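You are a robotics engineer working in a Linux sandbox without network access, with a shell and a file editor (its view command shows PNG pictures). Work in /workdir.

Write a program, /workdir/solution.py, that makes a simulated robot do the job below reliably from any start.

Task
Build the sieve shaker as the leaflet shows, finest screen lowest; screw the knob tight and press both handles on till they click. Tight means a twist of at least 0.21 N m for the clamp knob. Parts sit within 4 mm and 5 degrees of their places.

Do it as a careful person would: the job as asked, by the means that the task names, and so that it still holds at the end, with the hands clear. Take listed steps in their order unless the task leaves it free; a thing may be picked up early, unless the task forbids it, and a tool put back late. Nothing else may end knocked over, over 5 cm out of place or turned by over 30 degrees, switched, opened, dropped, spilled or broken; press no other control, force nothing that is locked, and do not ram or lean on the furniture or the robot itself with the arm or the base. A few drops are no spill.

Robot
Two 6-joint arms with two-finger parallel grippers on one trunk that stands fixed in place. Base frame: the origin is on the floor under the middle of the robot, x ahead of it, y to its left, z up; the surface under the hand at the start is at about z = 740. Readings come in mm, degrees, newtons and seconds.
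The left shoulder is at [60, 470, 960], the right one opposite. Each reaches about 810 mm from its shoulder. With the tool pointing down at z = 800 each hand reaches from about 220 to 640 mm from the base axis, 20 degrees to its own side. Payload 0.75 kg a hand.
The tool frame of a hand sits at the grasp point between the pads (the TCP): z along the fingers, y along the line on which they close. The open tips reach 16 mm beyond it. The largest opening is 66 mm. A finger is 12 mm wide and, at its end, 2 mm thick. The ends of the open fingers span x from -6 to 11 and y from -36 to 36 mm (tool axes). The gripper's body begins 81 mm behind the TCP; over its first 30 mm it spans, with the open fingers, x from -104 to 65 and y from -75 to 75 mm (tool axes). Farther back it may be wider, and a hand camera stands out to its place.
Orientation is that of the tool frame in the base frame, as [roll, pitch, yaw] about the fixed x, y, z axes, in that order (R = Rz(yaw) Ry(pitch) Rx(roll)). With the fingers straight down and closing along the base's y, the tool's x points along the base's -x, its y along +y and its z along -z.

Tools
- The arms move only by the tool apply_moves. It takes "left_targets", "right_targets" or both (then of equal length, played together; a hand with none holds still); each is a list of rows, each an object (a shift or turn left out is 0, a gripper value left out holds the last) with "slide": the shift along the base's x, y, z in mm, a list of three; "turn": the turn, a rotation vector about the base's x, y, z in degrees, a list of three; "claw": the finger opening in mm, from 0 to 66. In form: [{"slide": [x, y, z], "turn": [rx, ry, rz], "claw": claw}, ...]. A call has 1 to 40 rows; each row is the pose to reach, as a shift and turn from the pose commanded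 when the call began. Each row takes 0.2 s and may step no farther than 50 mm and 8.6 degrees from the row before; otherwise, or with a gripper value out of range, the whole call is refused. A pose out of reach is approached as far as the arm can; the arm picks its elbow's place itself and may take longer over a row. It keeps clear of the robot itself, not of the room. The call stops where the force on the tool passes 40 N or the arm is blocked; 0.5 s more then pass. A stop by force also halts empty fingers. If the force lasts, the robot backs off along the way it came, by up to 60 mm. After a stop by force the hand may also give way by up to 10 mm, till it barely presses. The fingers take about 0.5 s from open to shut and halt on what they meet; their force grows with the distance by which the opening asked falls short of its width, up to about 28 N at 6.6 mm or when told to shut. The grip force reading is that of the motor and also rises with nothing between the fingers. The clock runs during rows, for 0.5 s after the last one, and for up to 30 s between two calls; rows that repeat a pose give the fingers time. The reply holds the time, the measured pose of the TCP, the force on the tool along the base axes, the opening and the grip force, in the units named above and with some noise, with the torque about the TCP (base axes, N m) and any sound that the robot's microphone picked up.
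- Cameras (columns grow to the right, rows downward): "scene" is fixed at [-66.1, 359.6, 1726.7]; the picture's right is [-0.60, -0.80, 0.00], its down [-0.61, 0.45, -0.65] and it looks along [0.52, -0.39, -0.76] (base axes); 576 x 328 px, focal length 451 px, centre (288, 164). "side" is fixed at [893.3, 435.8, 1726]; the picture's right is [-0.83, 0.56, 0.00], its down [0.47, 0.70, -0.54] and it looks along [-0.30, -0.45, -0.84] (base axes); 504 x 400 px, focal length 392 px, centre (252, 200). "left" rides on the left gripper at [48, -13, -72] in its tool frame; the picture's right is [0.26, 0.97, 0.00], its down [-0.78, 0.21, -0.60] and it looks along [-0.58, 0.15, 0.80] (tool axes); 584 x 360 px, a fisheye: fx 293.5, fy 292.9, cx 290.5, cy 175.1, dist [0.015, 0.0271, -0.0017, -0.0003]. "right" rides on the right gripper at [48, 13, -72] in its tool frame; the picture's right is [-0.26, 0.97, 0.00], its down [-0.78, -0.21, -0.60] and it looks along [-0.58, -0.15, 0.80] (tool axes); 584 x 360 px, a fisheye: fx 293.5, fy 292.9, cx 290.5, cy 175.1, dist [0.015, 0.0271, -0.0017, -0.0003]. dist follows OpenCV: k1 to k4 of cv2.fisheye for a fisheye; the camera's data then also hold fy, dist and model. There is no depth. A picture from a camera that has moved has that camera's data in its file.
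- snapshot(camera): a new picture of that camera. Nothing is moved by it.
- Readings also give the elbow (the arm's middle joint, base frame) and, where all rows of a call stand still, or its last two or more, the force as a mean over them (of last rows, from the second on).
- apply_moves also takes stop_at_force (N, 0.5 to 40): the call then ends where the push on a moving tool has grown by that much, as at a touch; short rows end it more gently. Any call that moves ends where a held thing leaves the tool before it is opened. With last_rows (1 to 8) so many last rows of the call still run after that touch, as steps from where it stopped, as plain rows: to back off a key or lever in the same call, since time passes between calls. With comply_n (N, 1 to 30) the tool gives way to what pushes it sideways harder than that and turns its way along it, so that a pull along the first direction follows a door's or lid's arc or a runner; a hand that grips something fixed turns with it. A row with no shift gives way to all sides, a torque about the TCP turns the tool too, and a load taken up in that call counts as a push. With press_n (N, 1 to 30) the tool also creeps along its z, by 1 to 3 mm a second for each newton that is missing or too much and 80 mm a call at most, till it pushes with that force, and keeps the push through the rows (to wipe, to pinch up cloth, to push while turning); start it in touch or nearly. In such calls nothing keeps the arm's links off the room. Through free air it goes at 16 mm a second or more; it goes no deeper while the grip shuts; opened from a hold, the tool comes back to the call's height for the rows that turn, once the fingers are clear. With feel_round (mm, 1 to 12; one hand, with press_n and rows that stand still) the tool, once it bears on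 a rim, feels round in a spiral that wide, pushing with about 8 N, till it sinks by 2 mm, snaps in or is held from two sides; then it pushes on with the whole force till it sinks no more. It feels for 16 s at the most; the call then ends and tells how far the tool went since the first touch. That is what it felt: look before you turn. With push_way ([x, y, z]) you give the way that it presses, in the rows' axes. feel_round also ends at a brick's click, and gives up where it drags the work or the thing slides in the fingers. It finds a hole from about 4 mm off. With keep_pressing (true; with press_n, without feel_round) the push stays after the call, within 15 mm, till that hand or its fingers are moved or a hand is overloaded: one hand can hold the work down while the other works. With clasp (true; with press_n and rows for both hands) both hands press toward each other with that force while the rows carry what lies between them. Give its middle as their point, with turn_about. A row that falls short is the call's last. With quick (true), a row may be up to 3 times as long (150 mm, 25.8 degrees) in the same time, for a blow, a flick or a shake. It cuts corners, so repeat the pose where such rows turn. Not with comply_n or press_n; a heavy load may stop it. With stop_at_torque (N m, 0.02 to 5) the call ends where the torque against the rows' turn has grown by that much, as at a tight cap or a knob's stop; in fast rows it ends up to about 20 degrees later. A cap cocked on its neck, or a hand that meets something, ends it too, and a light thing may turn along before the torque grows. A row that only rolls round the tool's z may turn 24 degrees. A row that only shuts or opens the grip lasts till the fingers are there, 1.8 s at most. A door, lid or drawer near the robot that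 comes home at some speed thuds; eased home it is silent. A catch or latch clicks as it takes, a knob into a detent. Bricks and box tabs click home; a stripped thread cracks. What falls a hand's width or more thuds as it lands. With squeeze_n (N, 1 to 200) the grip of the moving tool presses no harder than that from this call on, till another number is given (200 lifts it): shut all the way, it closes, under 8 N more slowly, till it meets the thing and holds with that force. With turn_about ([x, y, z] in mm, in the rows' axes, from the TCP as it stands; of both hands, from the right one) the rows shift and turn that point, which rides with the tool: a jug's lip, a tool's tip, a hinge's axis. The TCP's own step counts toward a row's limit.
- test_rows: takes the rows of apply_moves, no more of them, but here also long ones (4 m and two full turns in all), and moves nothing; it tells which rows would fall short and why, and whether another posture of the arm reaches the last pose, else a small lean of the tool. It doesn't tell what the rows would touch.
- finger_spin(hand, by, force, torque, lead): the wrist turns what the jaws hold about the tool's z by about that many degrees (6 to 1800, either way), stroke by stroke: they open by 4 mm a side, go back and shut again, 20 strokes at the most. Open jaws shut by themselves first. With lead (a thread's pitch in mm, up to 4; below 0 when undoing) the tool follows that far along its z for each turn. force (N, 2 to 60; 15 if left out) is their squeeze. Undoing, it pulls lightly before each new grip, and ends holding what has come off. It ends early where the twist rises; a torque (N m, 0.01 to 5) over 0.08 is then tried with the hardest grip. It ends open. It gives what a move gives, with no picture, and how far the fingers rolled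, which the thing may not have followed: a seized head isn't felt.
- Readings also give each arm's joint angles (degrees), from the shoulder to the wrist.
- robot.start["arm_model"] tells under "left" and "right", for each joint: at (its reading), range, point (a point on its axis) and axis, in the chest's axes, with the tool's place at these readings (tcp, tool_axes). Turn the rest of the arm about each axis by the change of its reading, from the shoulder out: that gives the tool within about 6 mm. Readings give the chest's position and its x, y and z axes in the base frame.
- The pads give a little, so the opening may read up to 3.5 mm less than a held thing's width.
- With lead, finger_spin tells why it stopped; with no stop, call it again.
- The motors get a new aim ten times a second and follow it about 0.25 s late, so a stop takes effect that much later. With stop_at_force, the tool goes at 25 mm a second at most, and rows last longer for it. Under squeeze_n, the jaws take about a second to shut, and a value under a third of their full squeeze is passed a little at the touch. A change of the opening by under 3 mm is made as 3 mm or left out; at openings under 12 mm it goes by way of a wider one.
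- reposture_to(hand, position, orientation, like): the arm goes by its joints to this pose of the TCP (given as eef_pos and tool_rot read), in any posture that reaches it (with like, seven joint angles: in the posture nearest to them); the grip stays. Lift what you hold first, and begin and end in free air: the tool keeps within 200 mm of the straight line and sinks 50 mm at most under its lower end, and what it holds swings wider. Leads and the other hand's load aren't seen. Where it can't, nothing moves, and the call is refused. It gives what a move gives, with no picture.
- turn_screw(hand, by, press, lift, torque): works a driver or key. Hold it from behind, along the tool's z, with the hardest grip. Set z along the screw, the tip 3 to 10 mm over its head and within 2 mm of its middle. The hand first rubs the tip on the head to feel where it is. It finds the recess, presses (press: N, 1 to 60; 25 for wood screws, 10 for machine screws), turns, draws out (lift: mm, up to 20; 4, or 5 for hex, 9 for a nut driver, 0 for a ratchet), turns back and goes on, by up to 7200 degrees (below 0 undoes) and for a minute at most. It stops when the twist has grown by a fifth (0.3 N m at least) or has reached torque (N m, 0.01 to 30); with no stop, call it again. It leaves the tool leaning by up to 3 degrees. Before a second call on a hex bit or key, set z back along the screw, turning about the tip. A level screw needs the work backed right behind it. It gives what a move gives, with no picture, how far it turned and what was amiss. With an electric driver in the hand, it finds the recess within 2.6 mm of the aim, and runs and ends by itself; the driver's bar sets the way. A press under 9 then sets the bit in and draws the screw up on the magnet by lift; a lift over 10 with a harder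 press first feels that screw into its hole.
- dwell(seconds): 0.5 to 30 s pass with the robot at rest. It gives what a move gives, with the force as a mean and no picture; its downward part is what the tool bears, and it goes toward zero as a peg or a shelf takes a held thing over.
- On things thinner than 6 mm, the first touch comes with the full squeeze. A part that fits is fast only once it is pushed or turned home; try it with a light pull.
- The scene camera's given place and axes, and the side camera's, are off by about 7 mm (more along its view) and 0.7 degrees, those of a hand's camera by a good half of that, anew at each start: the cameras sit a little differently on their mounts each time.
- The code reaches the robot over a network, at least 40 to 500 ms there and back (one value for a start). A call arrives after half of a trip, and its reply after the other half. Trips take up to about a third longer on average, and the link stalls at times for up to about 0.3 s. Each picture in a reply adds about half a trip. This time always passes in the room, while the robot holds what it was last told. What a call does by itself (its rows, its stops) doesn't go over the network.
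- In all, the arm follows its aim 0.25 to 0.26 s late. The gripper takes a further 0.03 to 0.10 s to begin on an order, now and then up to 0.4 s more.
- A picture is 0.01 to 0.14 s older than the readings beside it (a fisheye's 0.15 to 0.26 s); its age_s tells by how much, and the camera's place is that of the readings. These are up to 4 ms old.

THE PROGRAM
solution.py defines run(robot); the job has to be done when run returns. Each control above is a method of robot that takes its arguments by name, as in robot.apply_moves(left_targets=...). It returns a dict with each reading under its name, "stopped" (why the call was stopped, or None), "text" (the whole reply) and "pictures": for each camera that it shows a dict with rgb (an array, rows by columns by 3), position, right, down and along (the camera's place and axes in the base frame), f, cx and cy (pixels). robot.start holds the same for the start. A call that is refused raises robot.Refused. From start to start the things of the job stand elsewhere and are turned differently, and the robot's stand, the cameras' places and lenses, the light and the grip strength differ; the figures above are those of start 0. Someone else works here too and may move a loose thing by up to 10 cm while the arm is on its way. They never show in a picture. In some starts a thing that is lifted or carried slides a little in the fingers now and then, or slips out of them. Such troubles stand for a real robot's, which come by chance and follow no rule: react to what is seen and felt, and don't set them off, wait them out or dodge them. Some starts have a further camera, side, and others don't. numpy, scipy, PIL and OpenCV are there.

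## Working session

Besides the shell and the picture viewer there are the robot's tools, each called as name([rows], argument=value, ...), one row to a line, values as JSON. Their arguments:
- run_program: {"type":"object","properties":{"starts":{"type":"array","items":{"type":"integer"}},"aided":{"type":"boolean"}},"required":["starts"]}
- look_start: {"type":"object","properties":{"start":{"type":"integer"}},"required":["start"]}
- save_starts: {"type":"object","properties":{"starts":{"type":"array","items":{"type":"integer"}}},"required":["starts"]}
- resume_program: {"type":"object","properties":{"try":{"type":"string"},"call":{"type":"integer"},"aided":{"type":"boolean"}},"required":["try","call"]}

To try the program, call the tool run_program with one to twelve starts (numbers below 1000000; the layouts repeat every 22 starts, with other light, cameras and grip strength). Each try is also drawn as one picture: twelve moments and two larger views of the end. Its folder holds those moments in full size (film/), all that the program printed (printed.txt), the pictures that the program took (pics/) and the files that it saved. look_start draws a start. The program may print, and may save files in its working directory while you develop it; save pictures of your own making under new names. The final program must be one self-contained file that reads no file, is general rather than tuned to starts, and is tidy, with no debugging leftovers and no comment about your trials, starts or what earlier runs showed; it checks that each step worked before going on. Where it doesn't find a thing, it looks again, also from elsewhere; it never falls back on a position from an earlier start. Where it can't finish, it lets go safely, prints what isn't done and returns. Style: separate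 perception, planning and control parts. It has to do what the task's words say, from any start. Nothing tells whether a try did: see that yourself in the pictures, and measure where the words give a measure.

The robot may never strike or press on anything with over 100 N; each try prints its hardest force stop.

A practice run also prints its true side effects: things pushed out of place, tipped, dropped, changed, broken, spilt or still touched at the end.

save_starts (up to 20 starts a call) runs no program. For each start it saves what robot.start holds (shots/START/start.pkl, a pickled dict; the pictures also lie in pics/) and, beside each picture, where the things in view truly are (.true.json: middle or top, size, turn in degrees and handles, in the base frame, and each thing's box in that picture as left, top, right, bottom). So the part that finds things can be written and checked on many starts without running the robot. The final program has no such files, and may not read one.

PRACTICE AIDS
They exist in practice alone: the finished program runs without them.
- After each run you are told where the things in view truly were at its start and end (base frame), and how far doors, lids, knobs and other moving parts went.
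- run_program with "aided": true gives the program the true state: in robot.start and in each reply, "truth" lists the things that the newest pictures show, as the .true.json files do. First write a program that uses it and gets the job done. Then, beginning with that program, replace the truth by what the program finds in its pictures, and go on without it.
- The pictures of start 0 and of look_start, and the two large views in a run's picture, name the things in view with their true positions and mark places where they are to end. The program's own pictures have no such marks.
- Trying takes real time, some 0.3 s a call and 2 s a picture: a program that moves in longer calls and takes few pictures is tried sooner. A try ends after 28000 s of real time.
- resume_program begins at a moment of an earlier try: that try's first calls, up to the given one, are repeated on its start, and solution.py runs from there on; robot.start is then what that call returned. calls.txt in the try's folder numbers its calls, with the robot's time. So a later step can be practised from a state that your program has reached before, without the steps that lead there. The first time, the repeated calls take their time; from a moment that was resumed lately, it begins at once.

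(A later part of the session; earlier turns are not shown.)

View /tmp/sheet212.png

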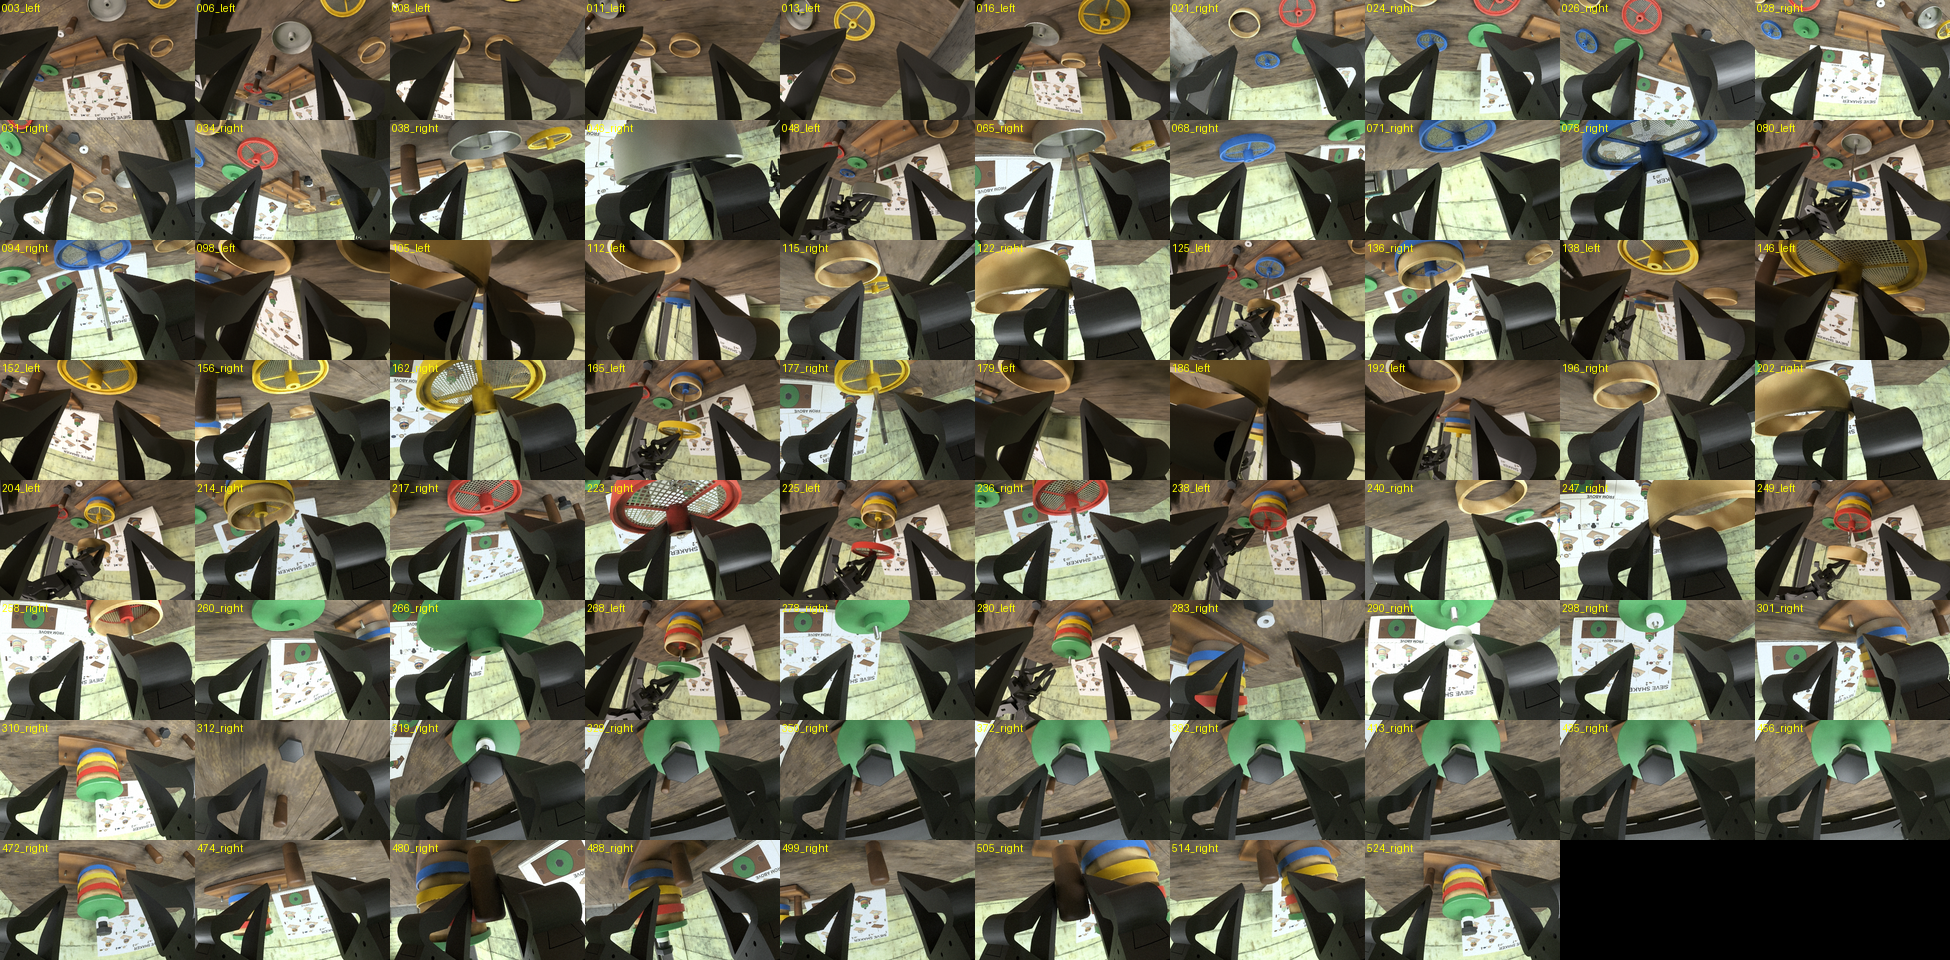

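View /tmp/sheet213.png

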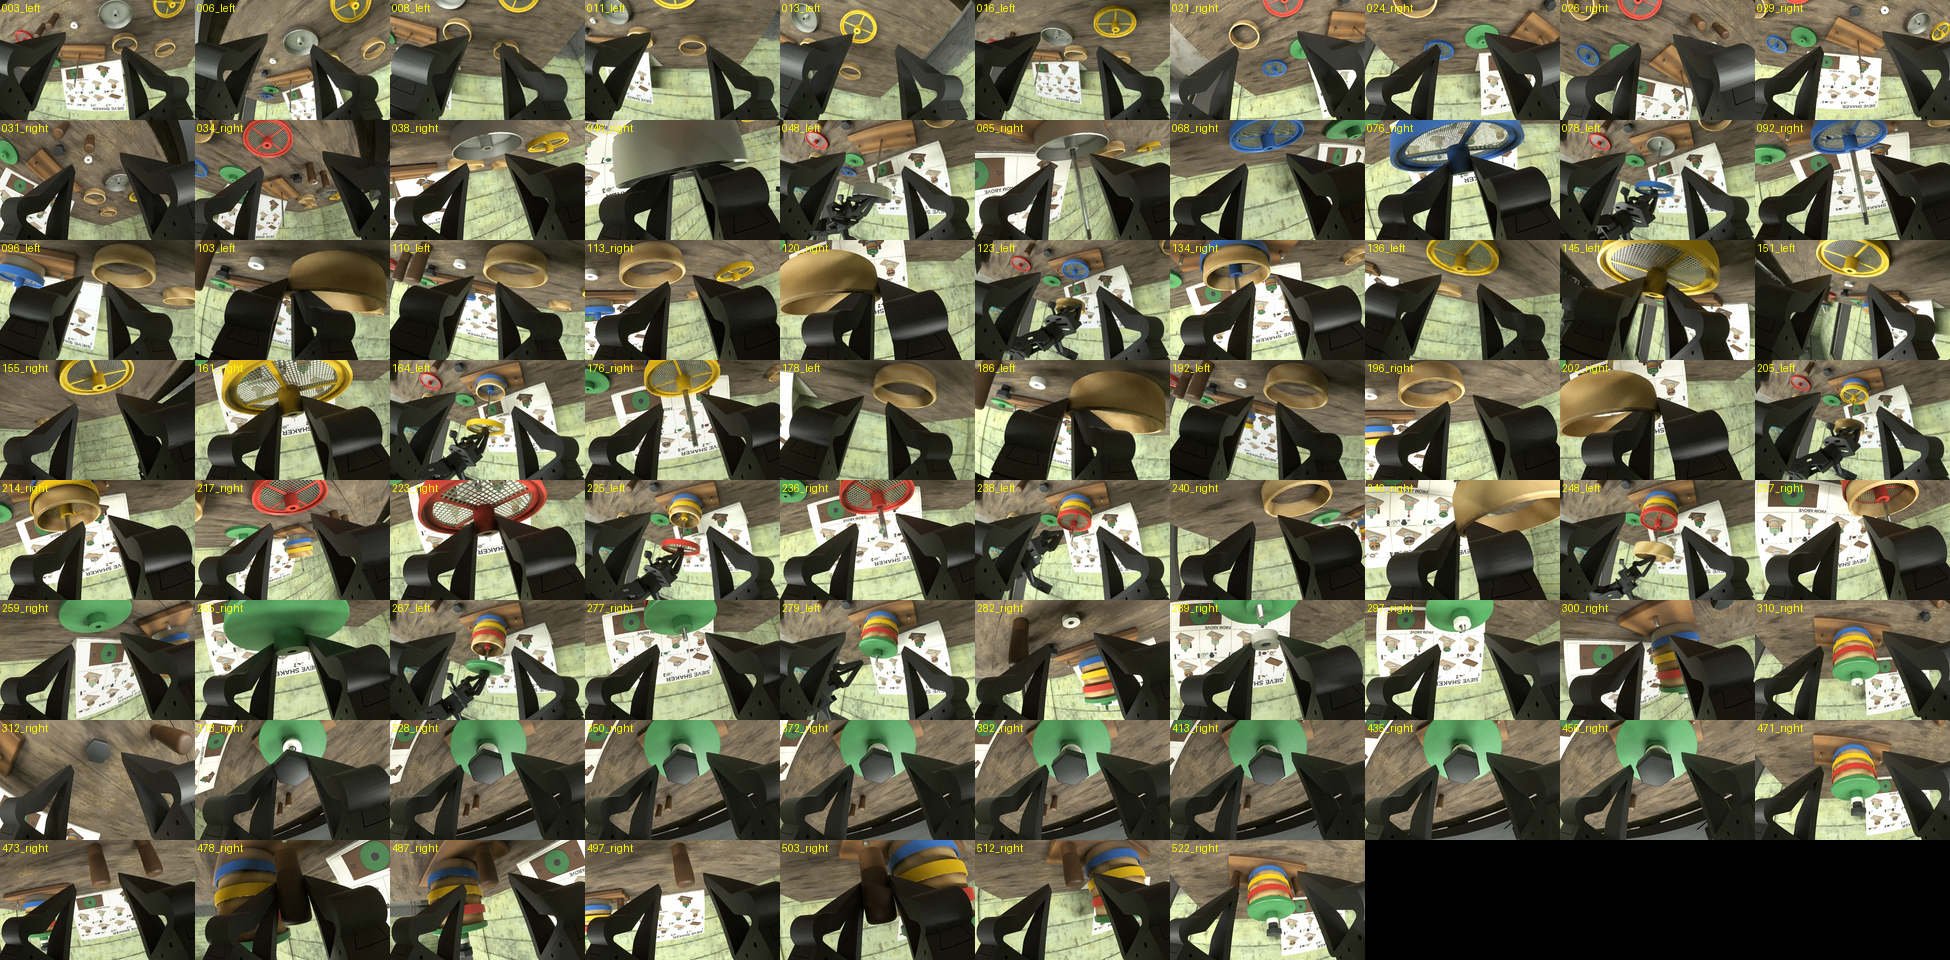

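View /tmp/sheet215.png

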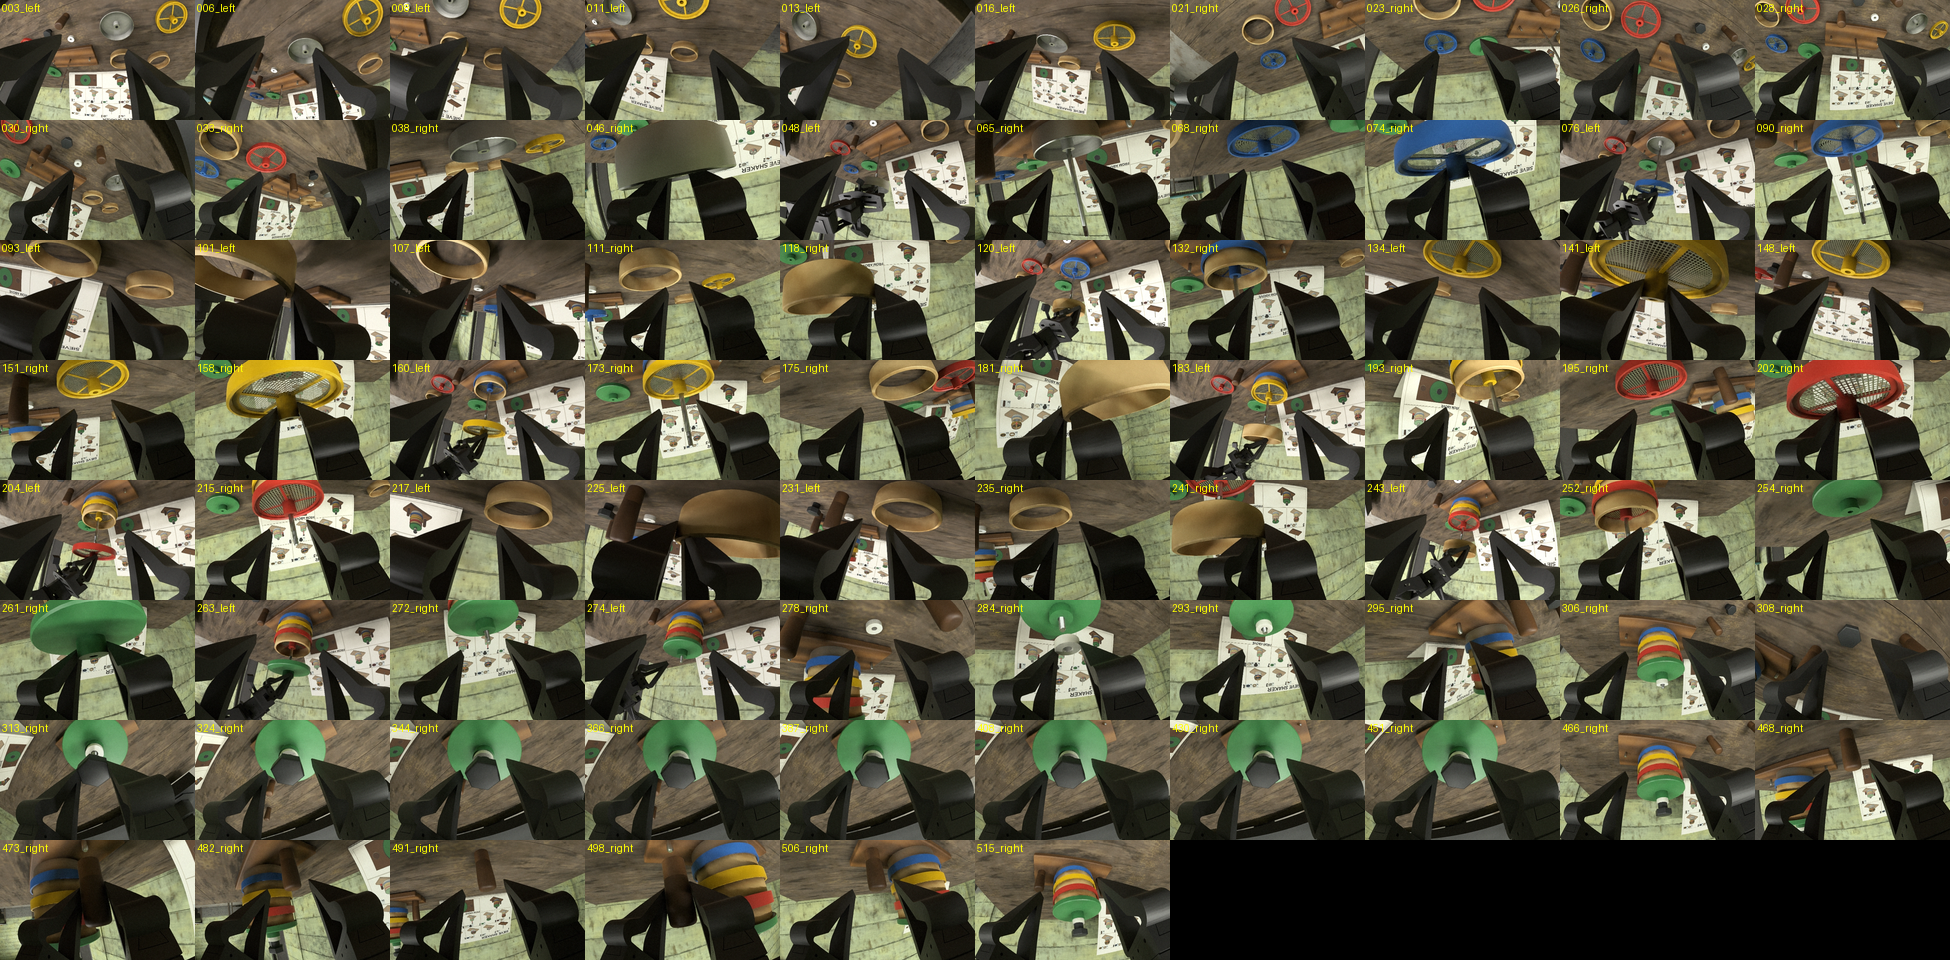

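View /tmp/sheet216.png

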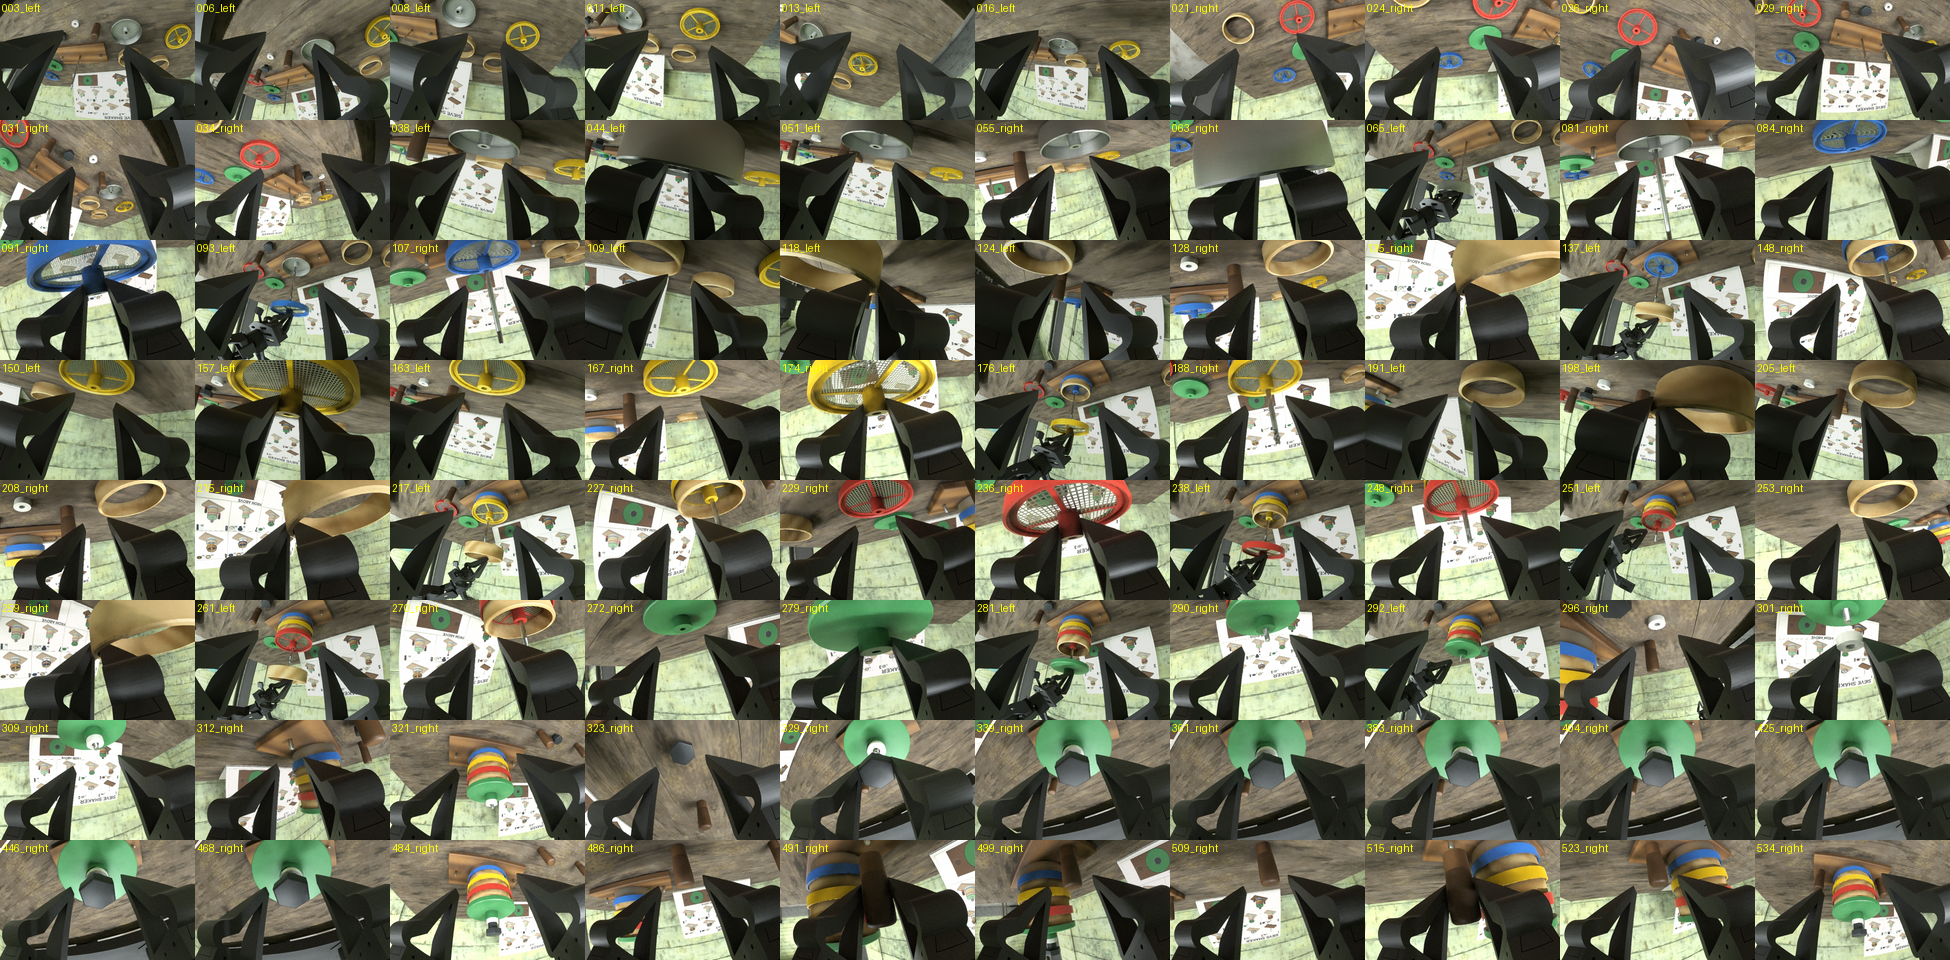

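View /tmp/sheet217.png

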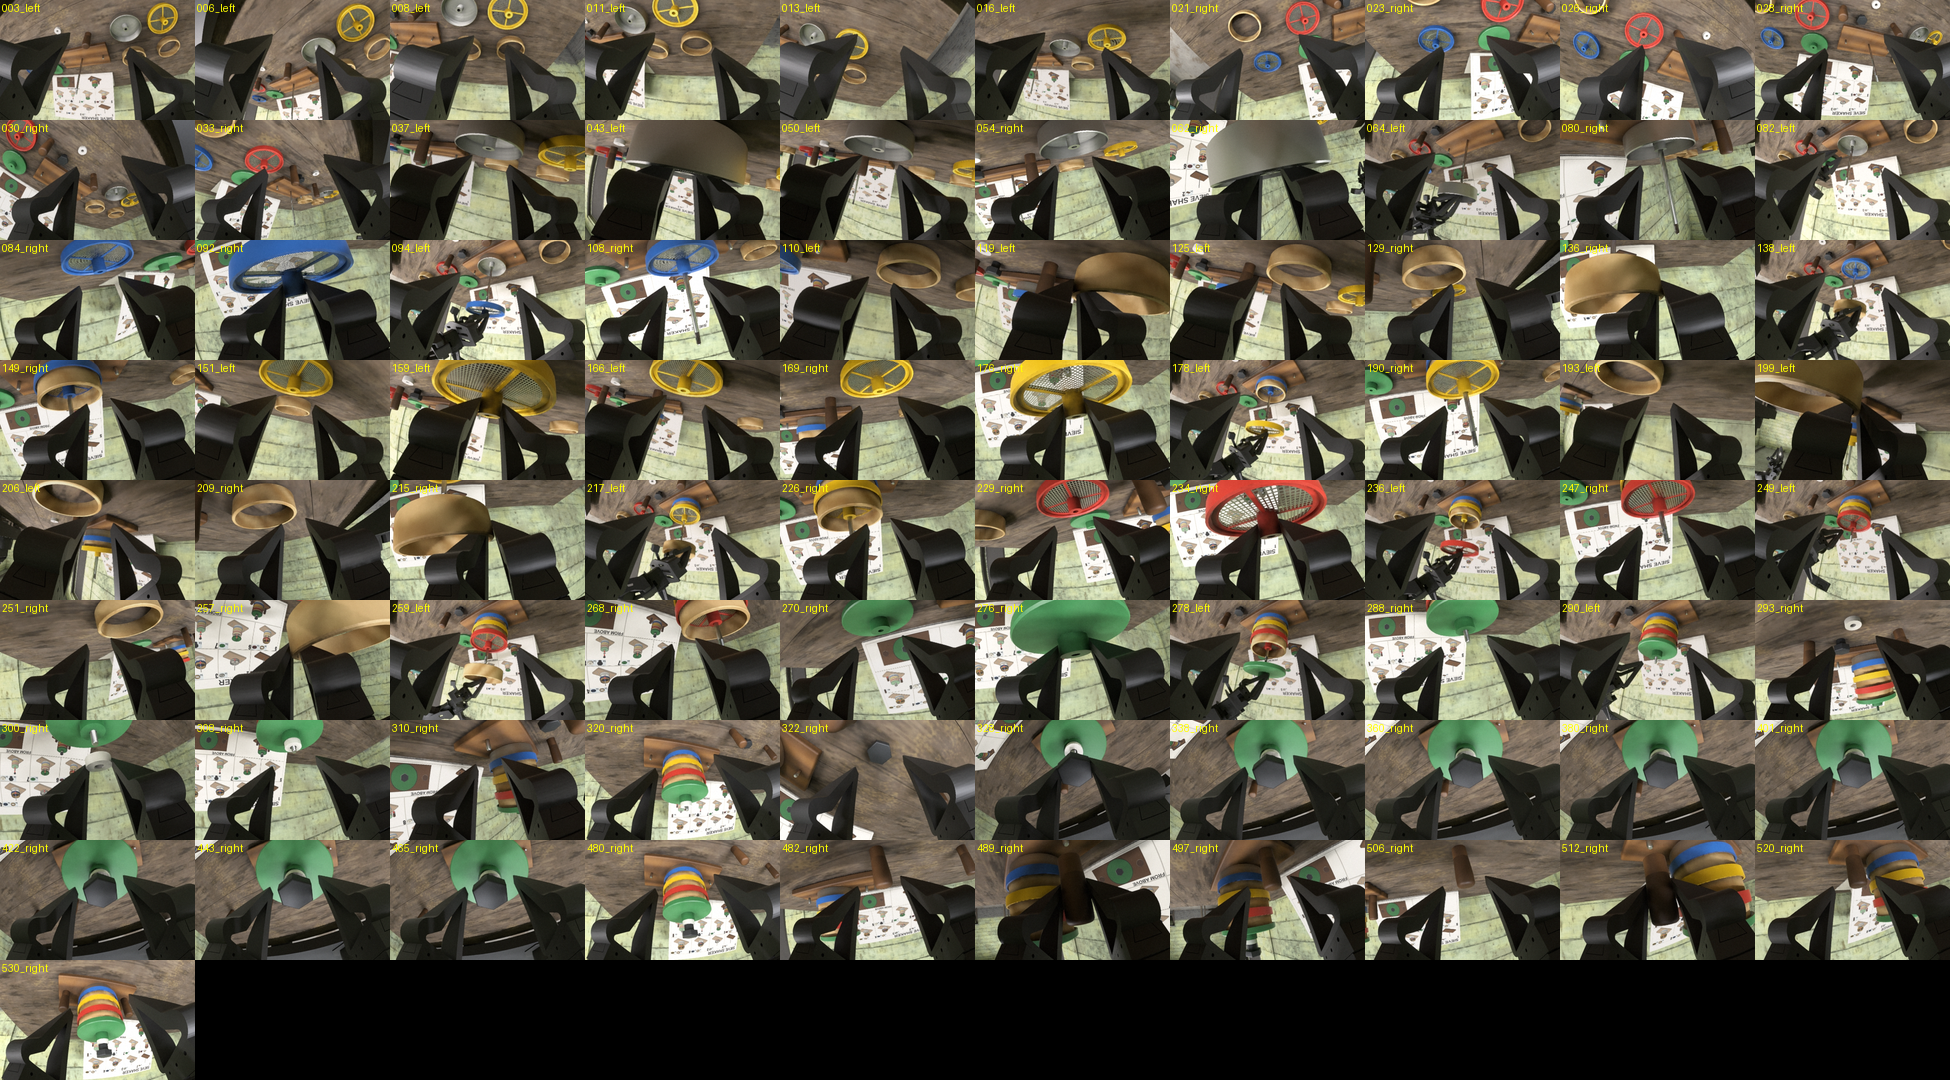

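View /tmp/sheet218.png

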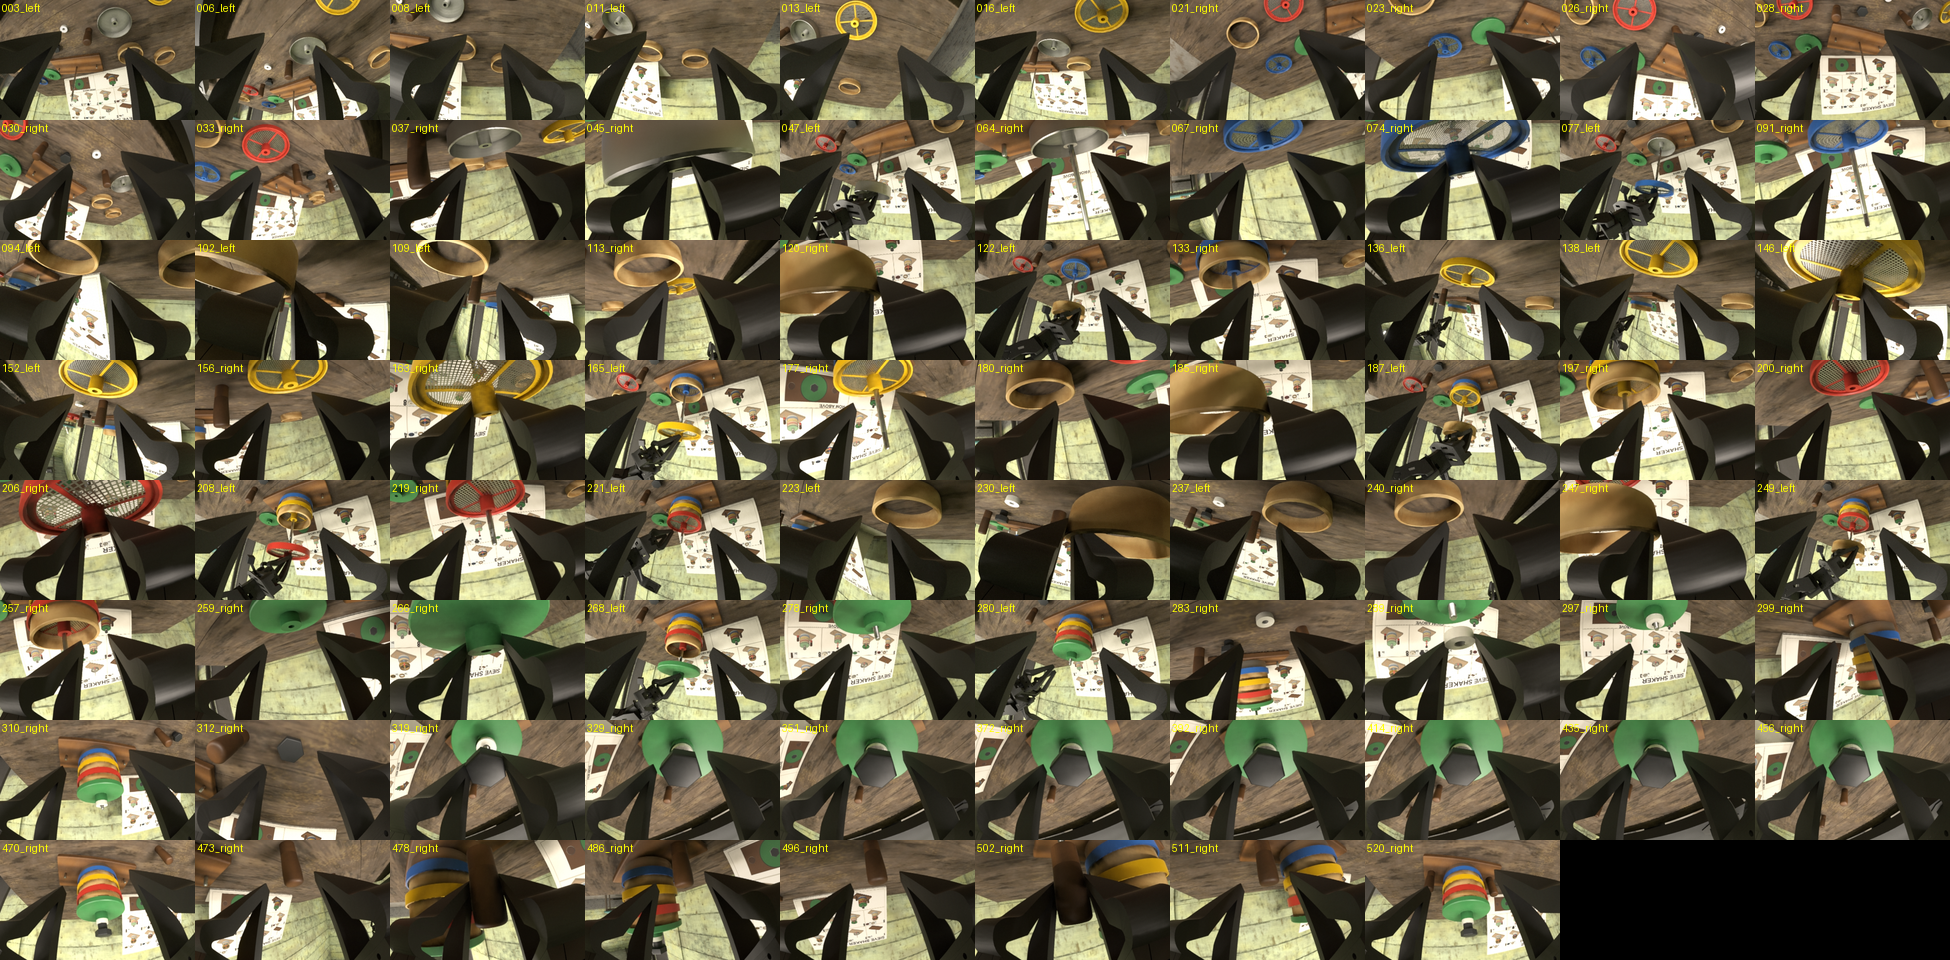

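View /tmp/sheet219.png

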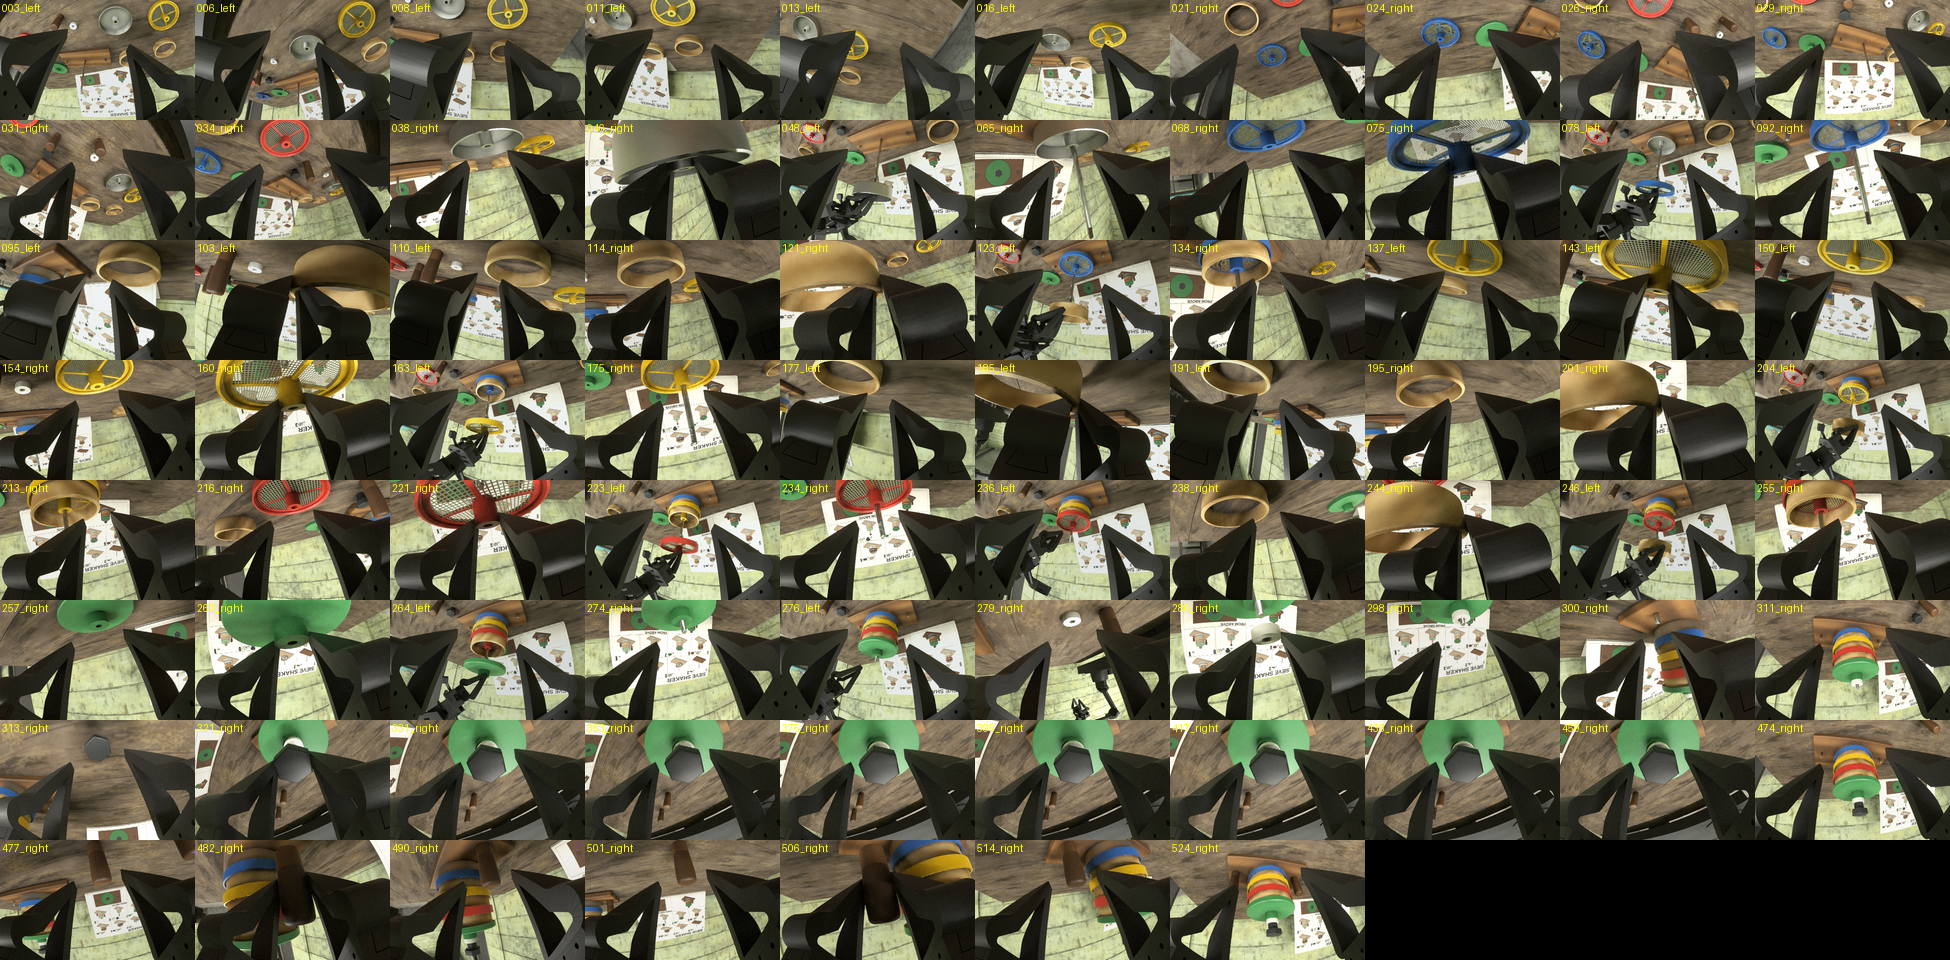

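View /tmp/sheet221.png

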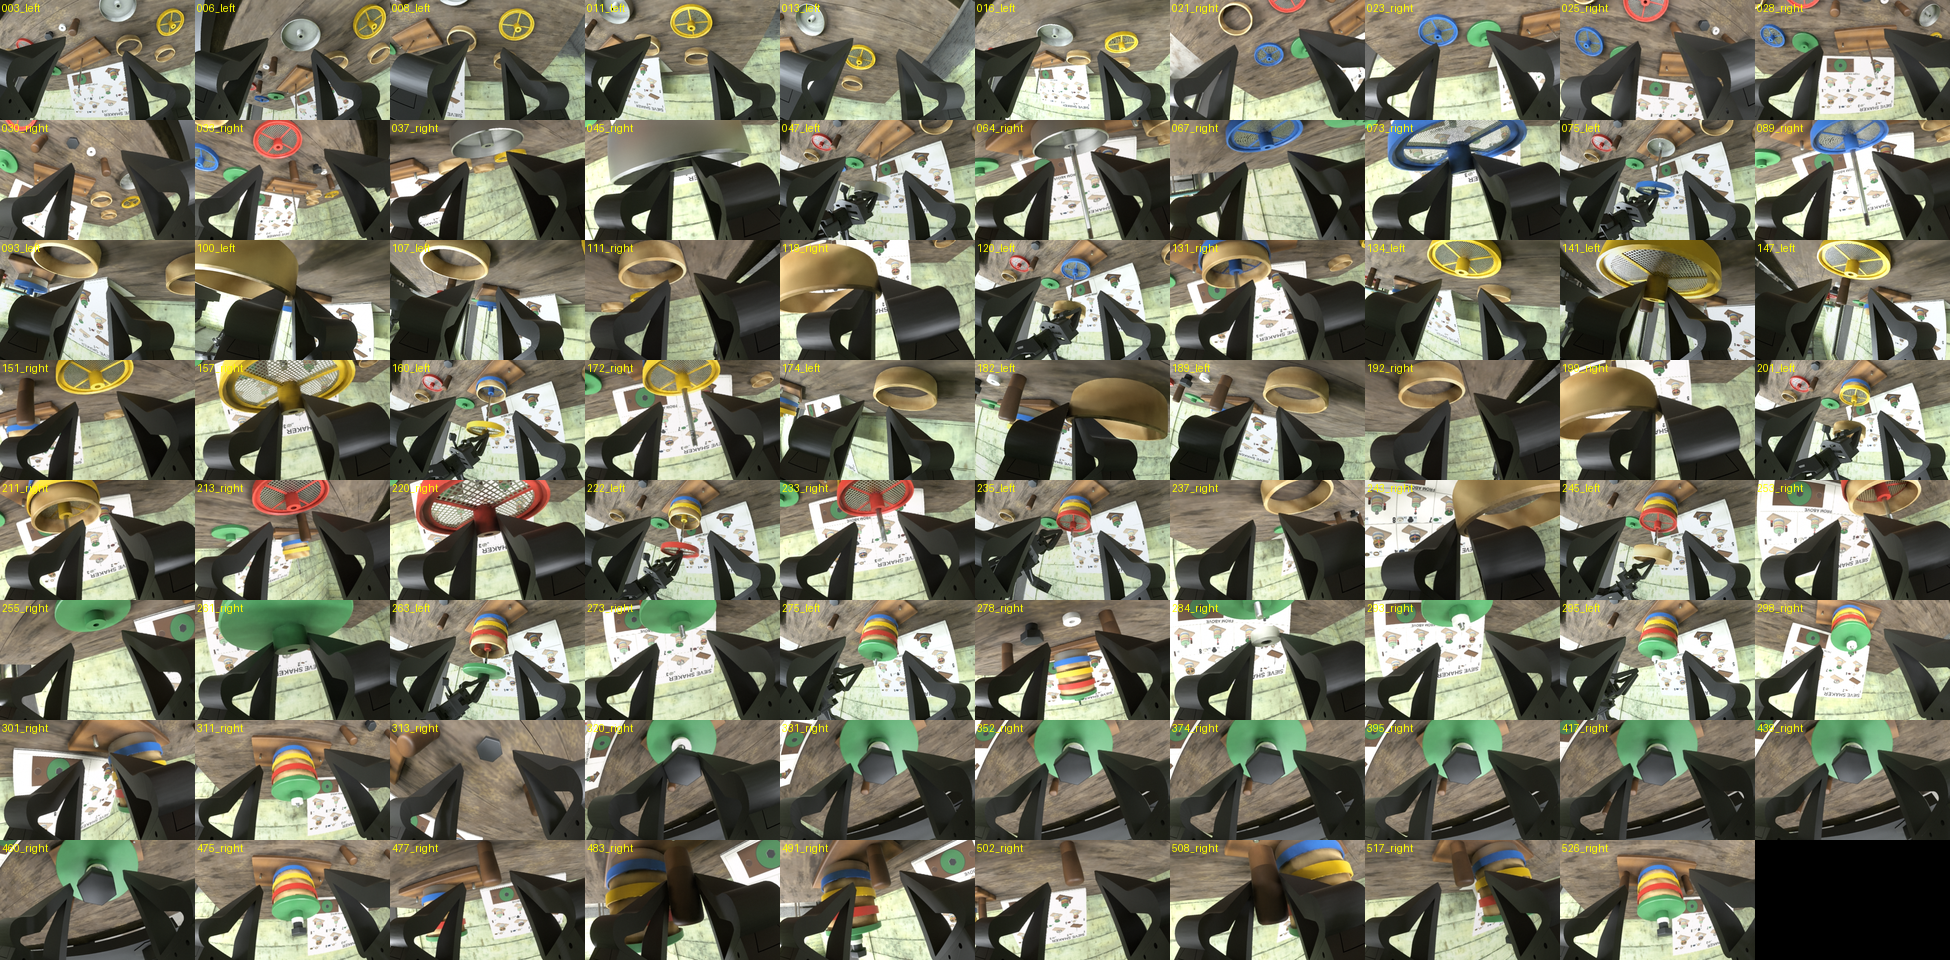

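View /tmp/sheet222.png

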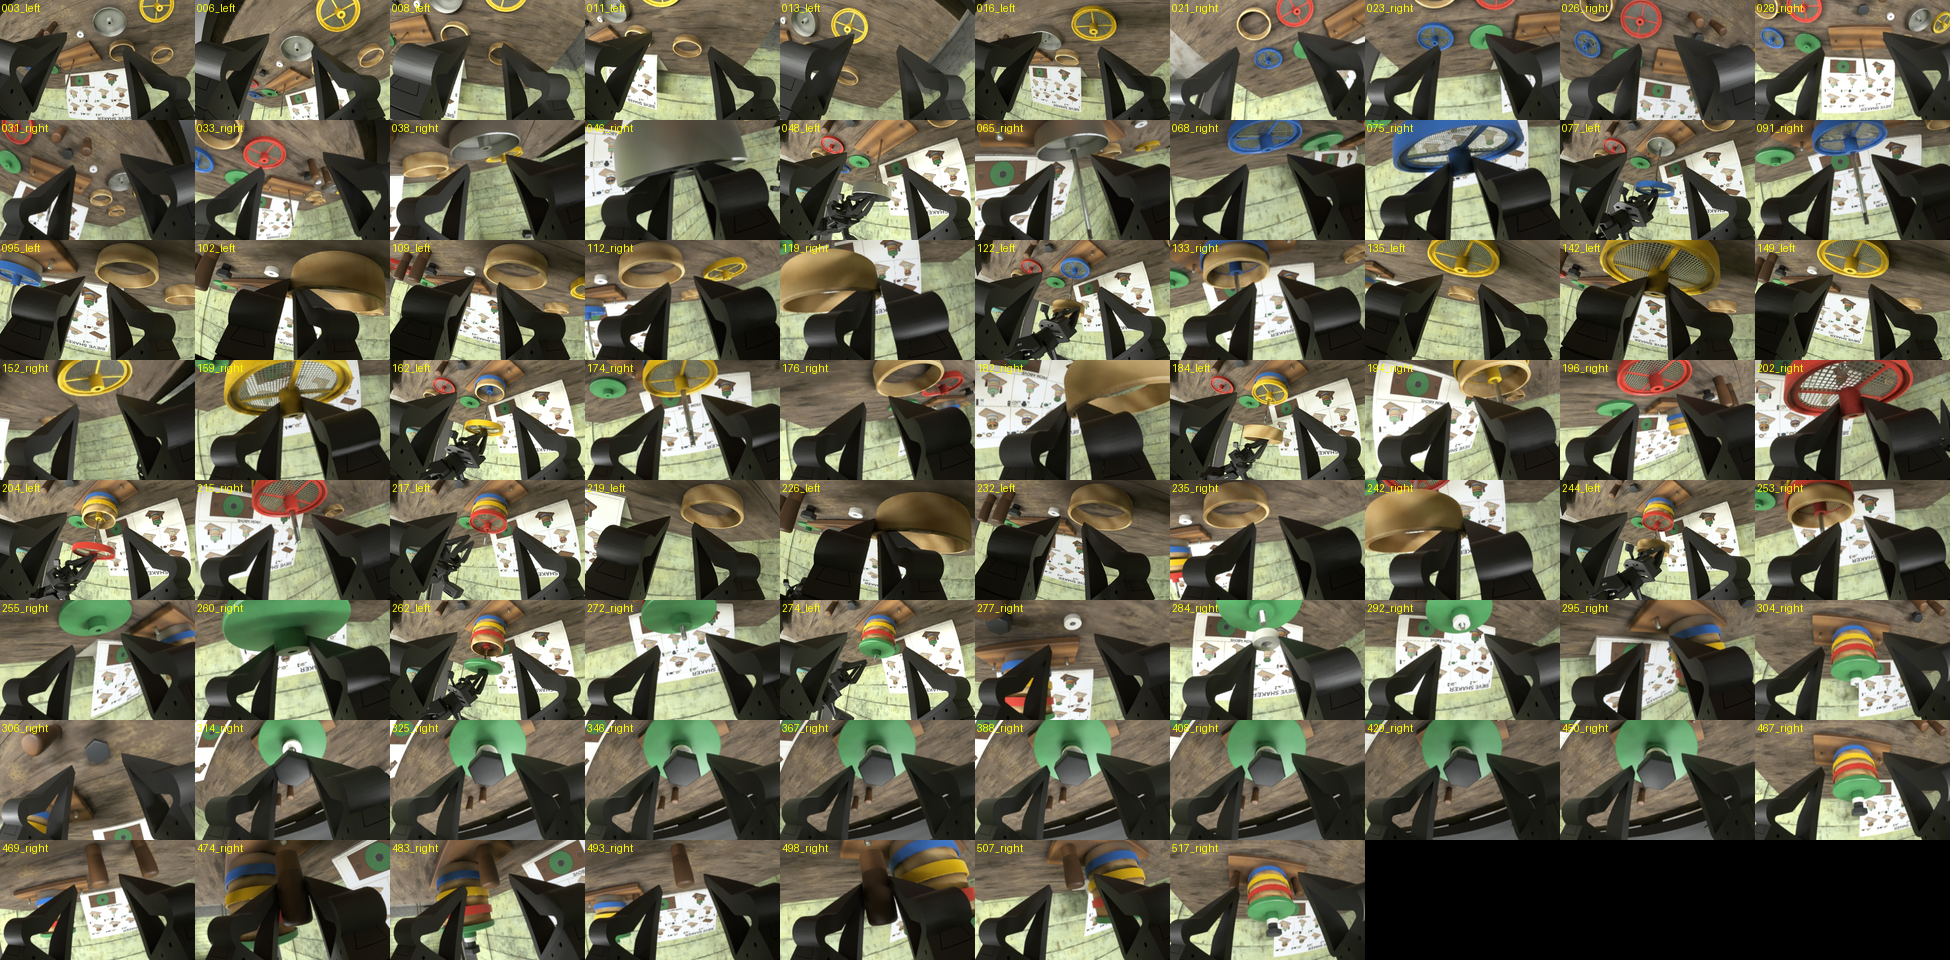

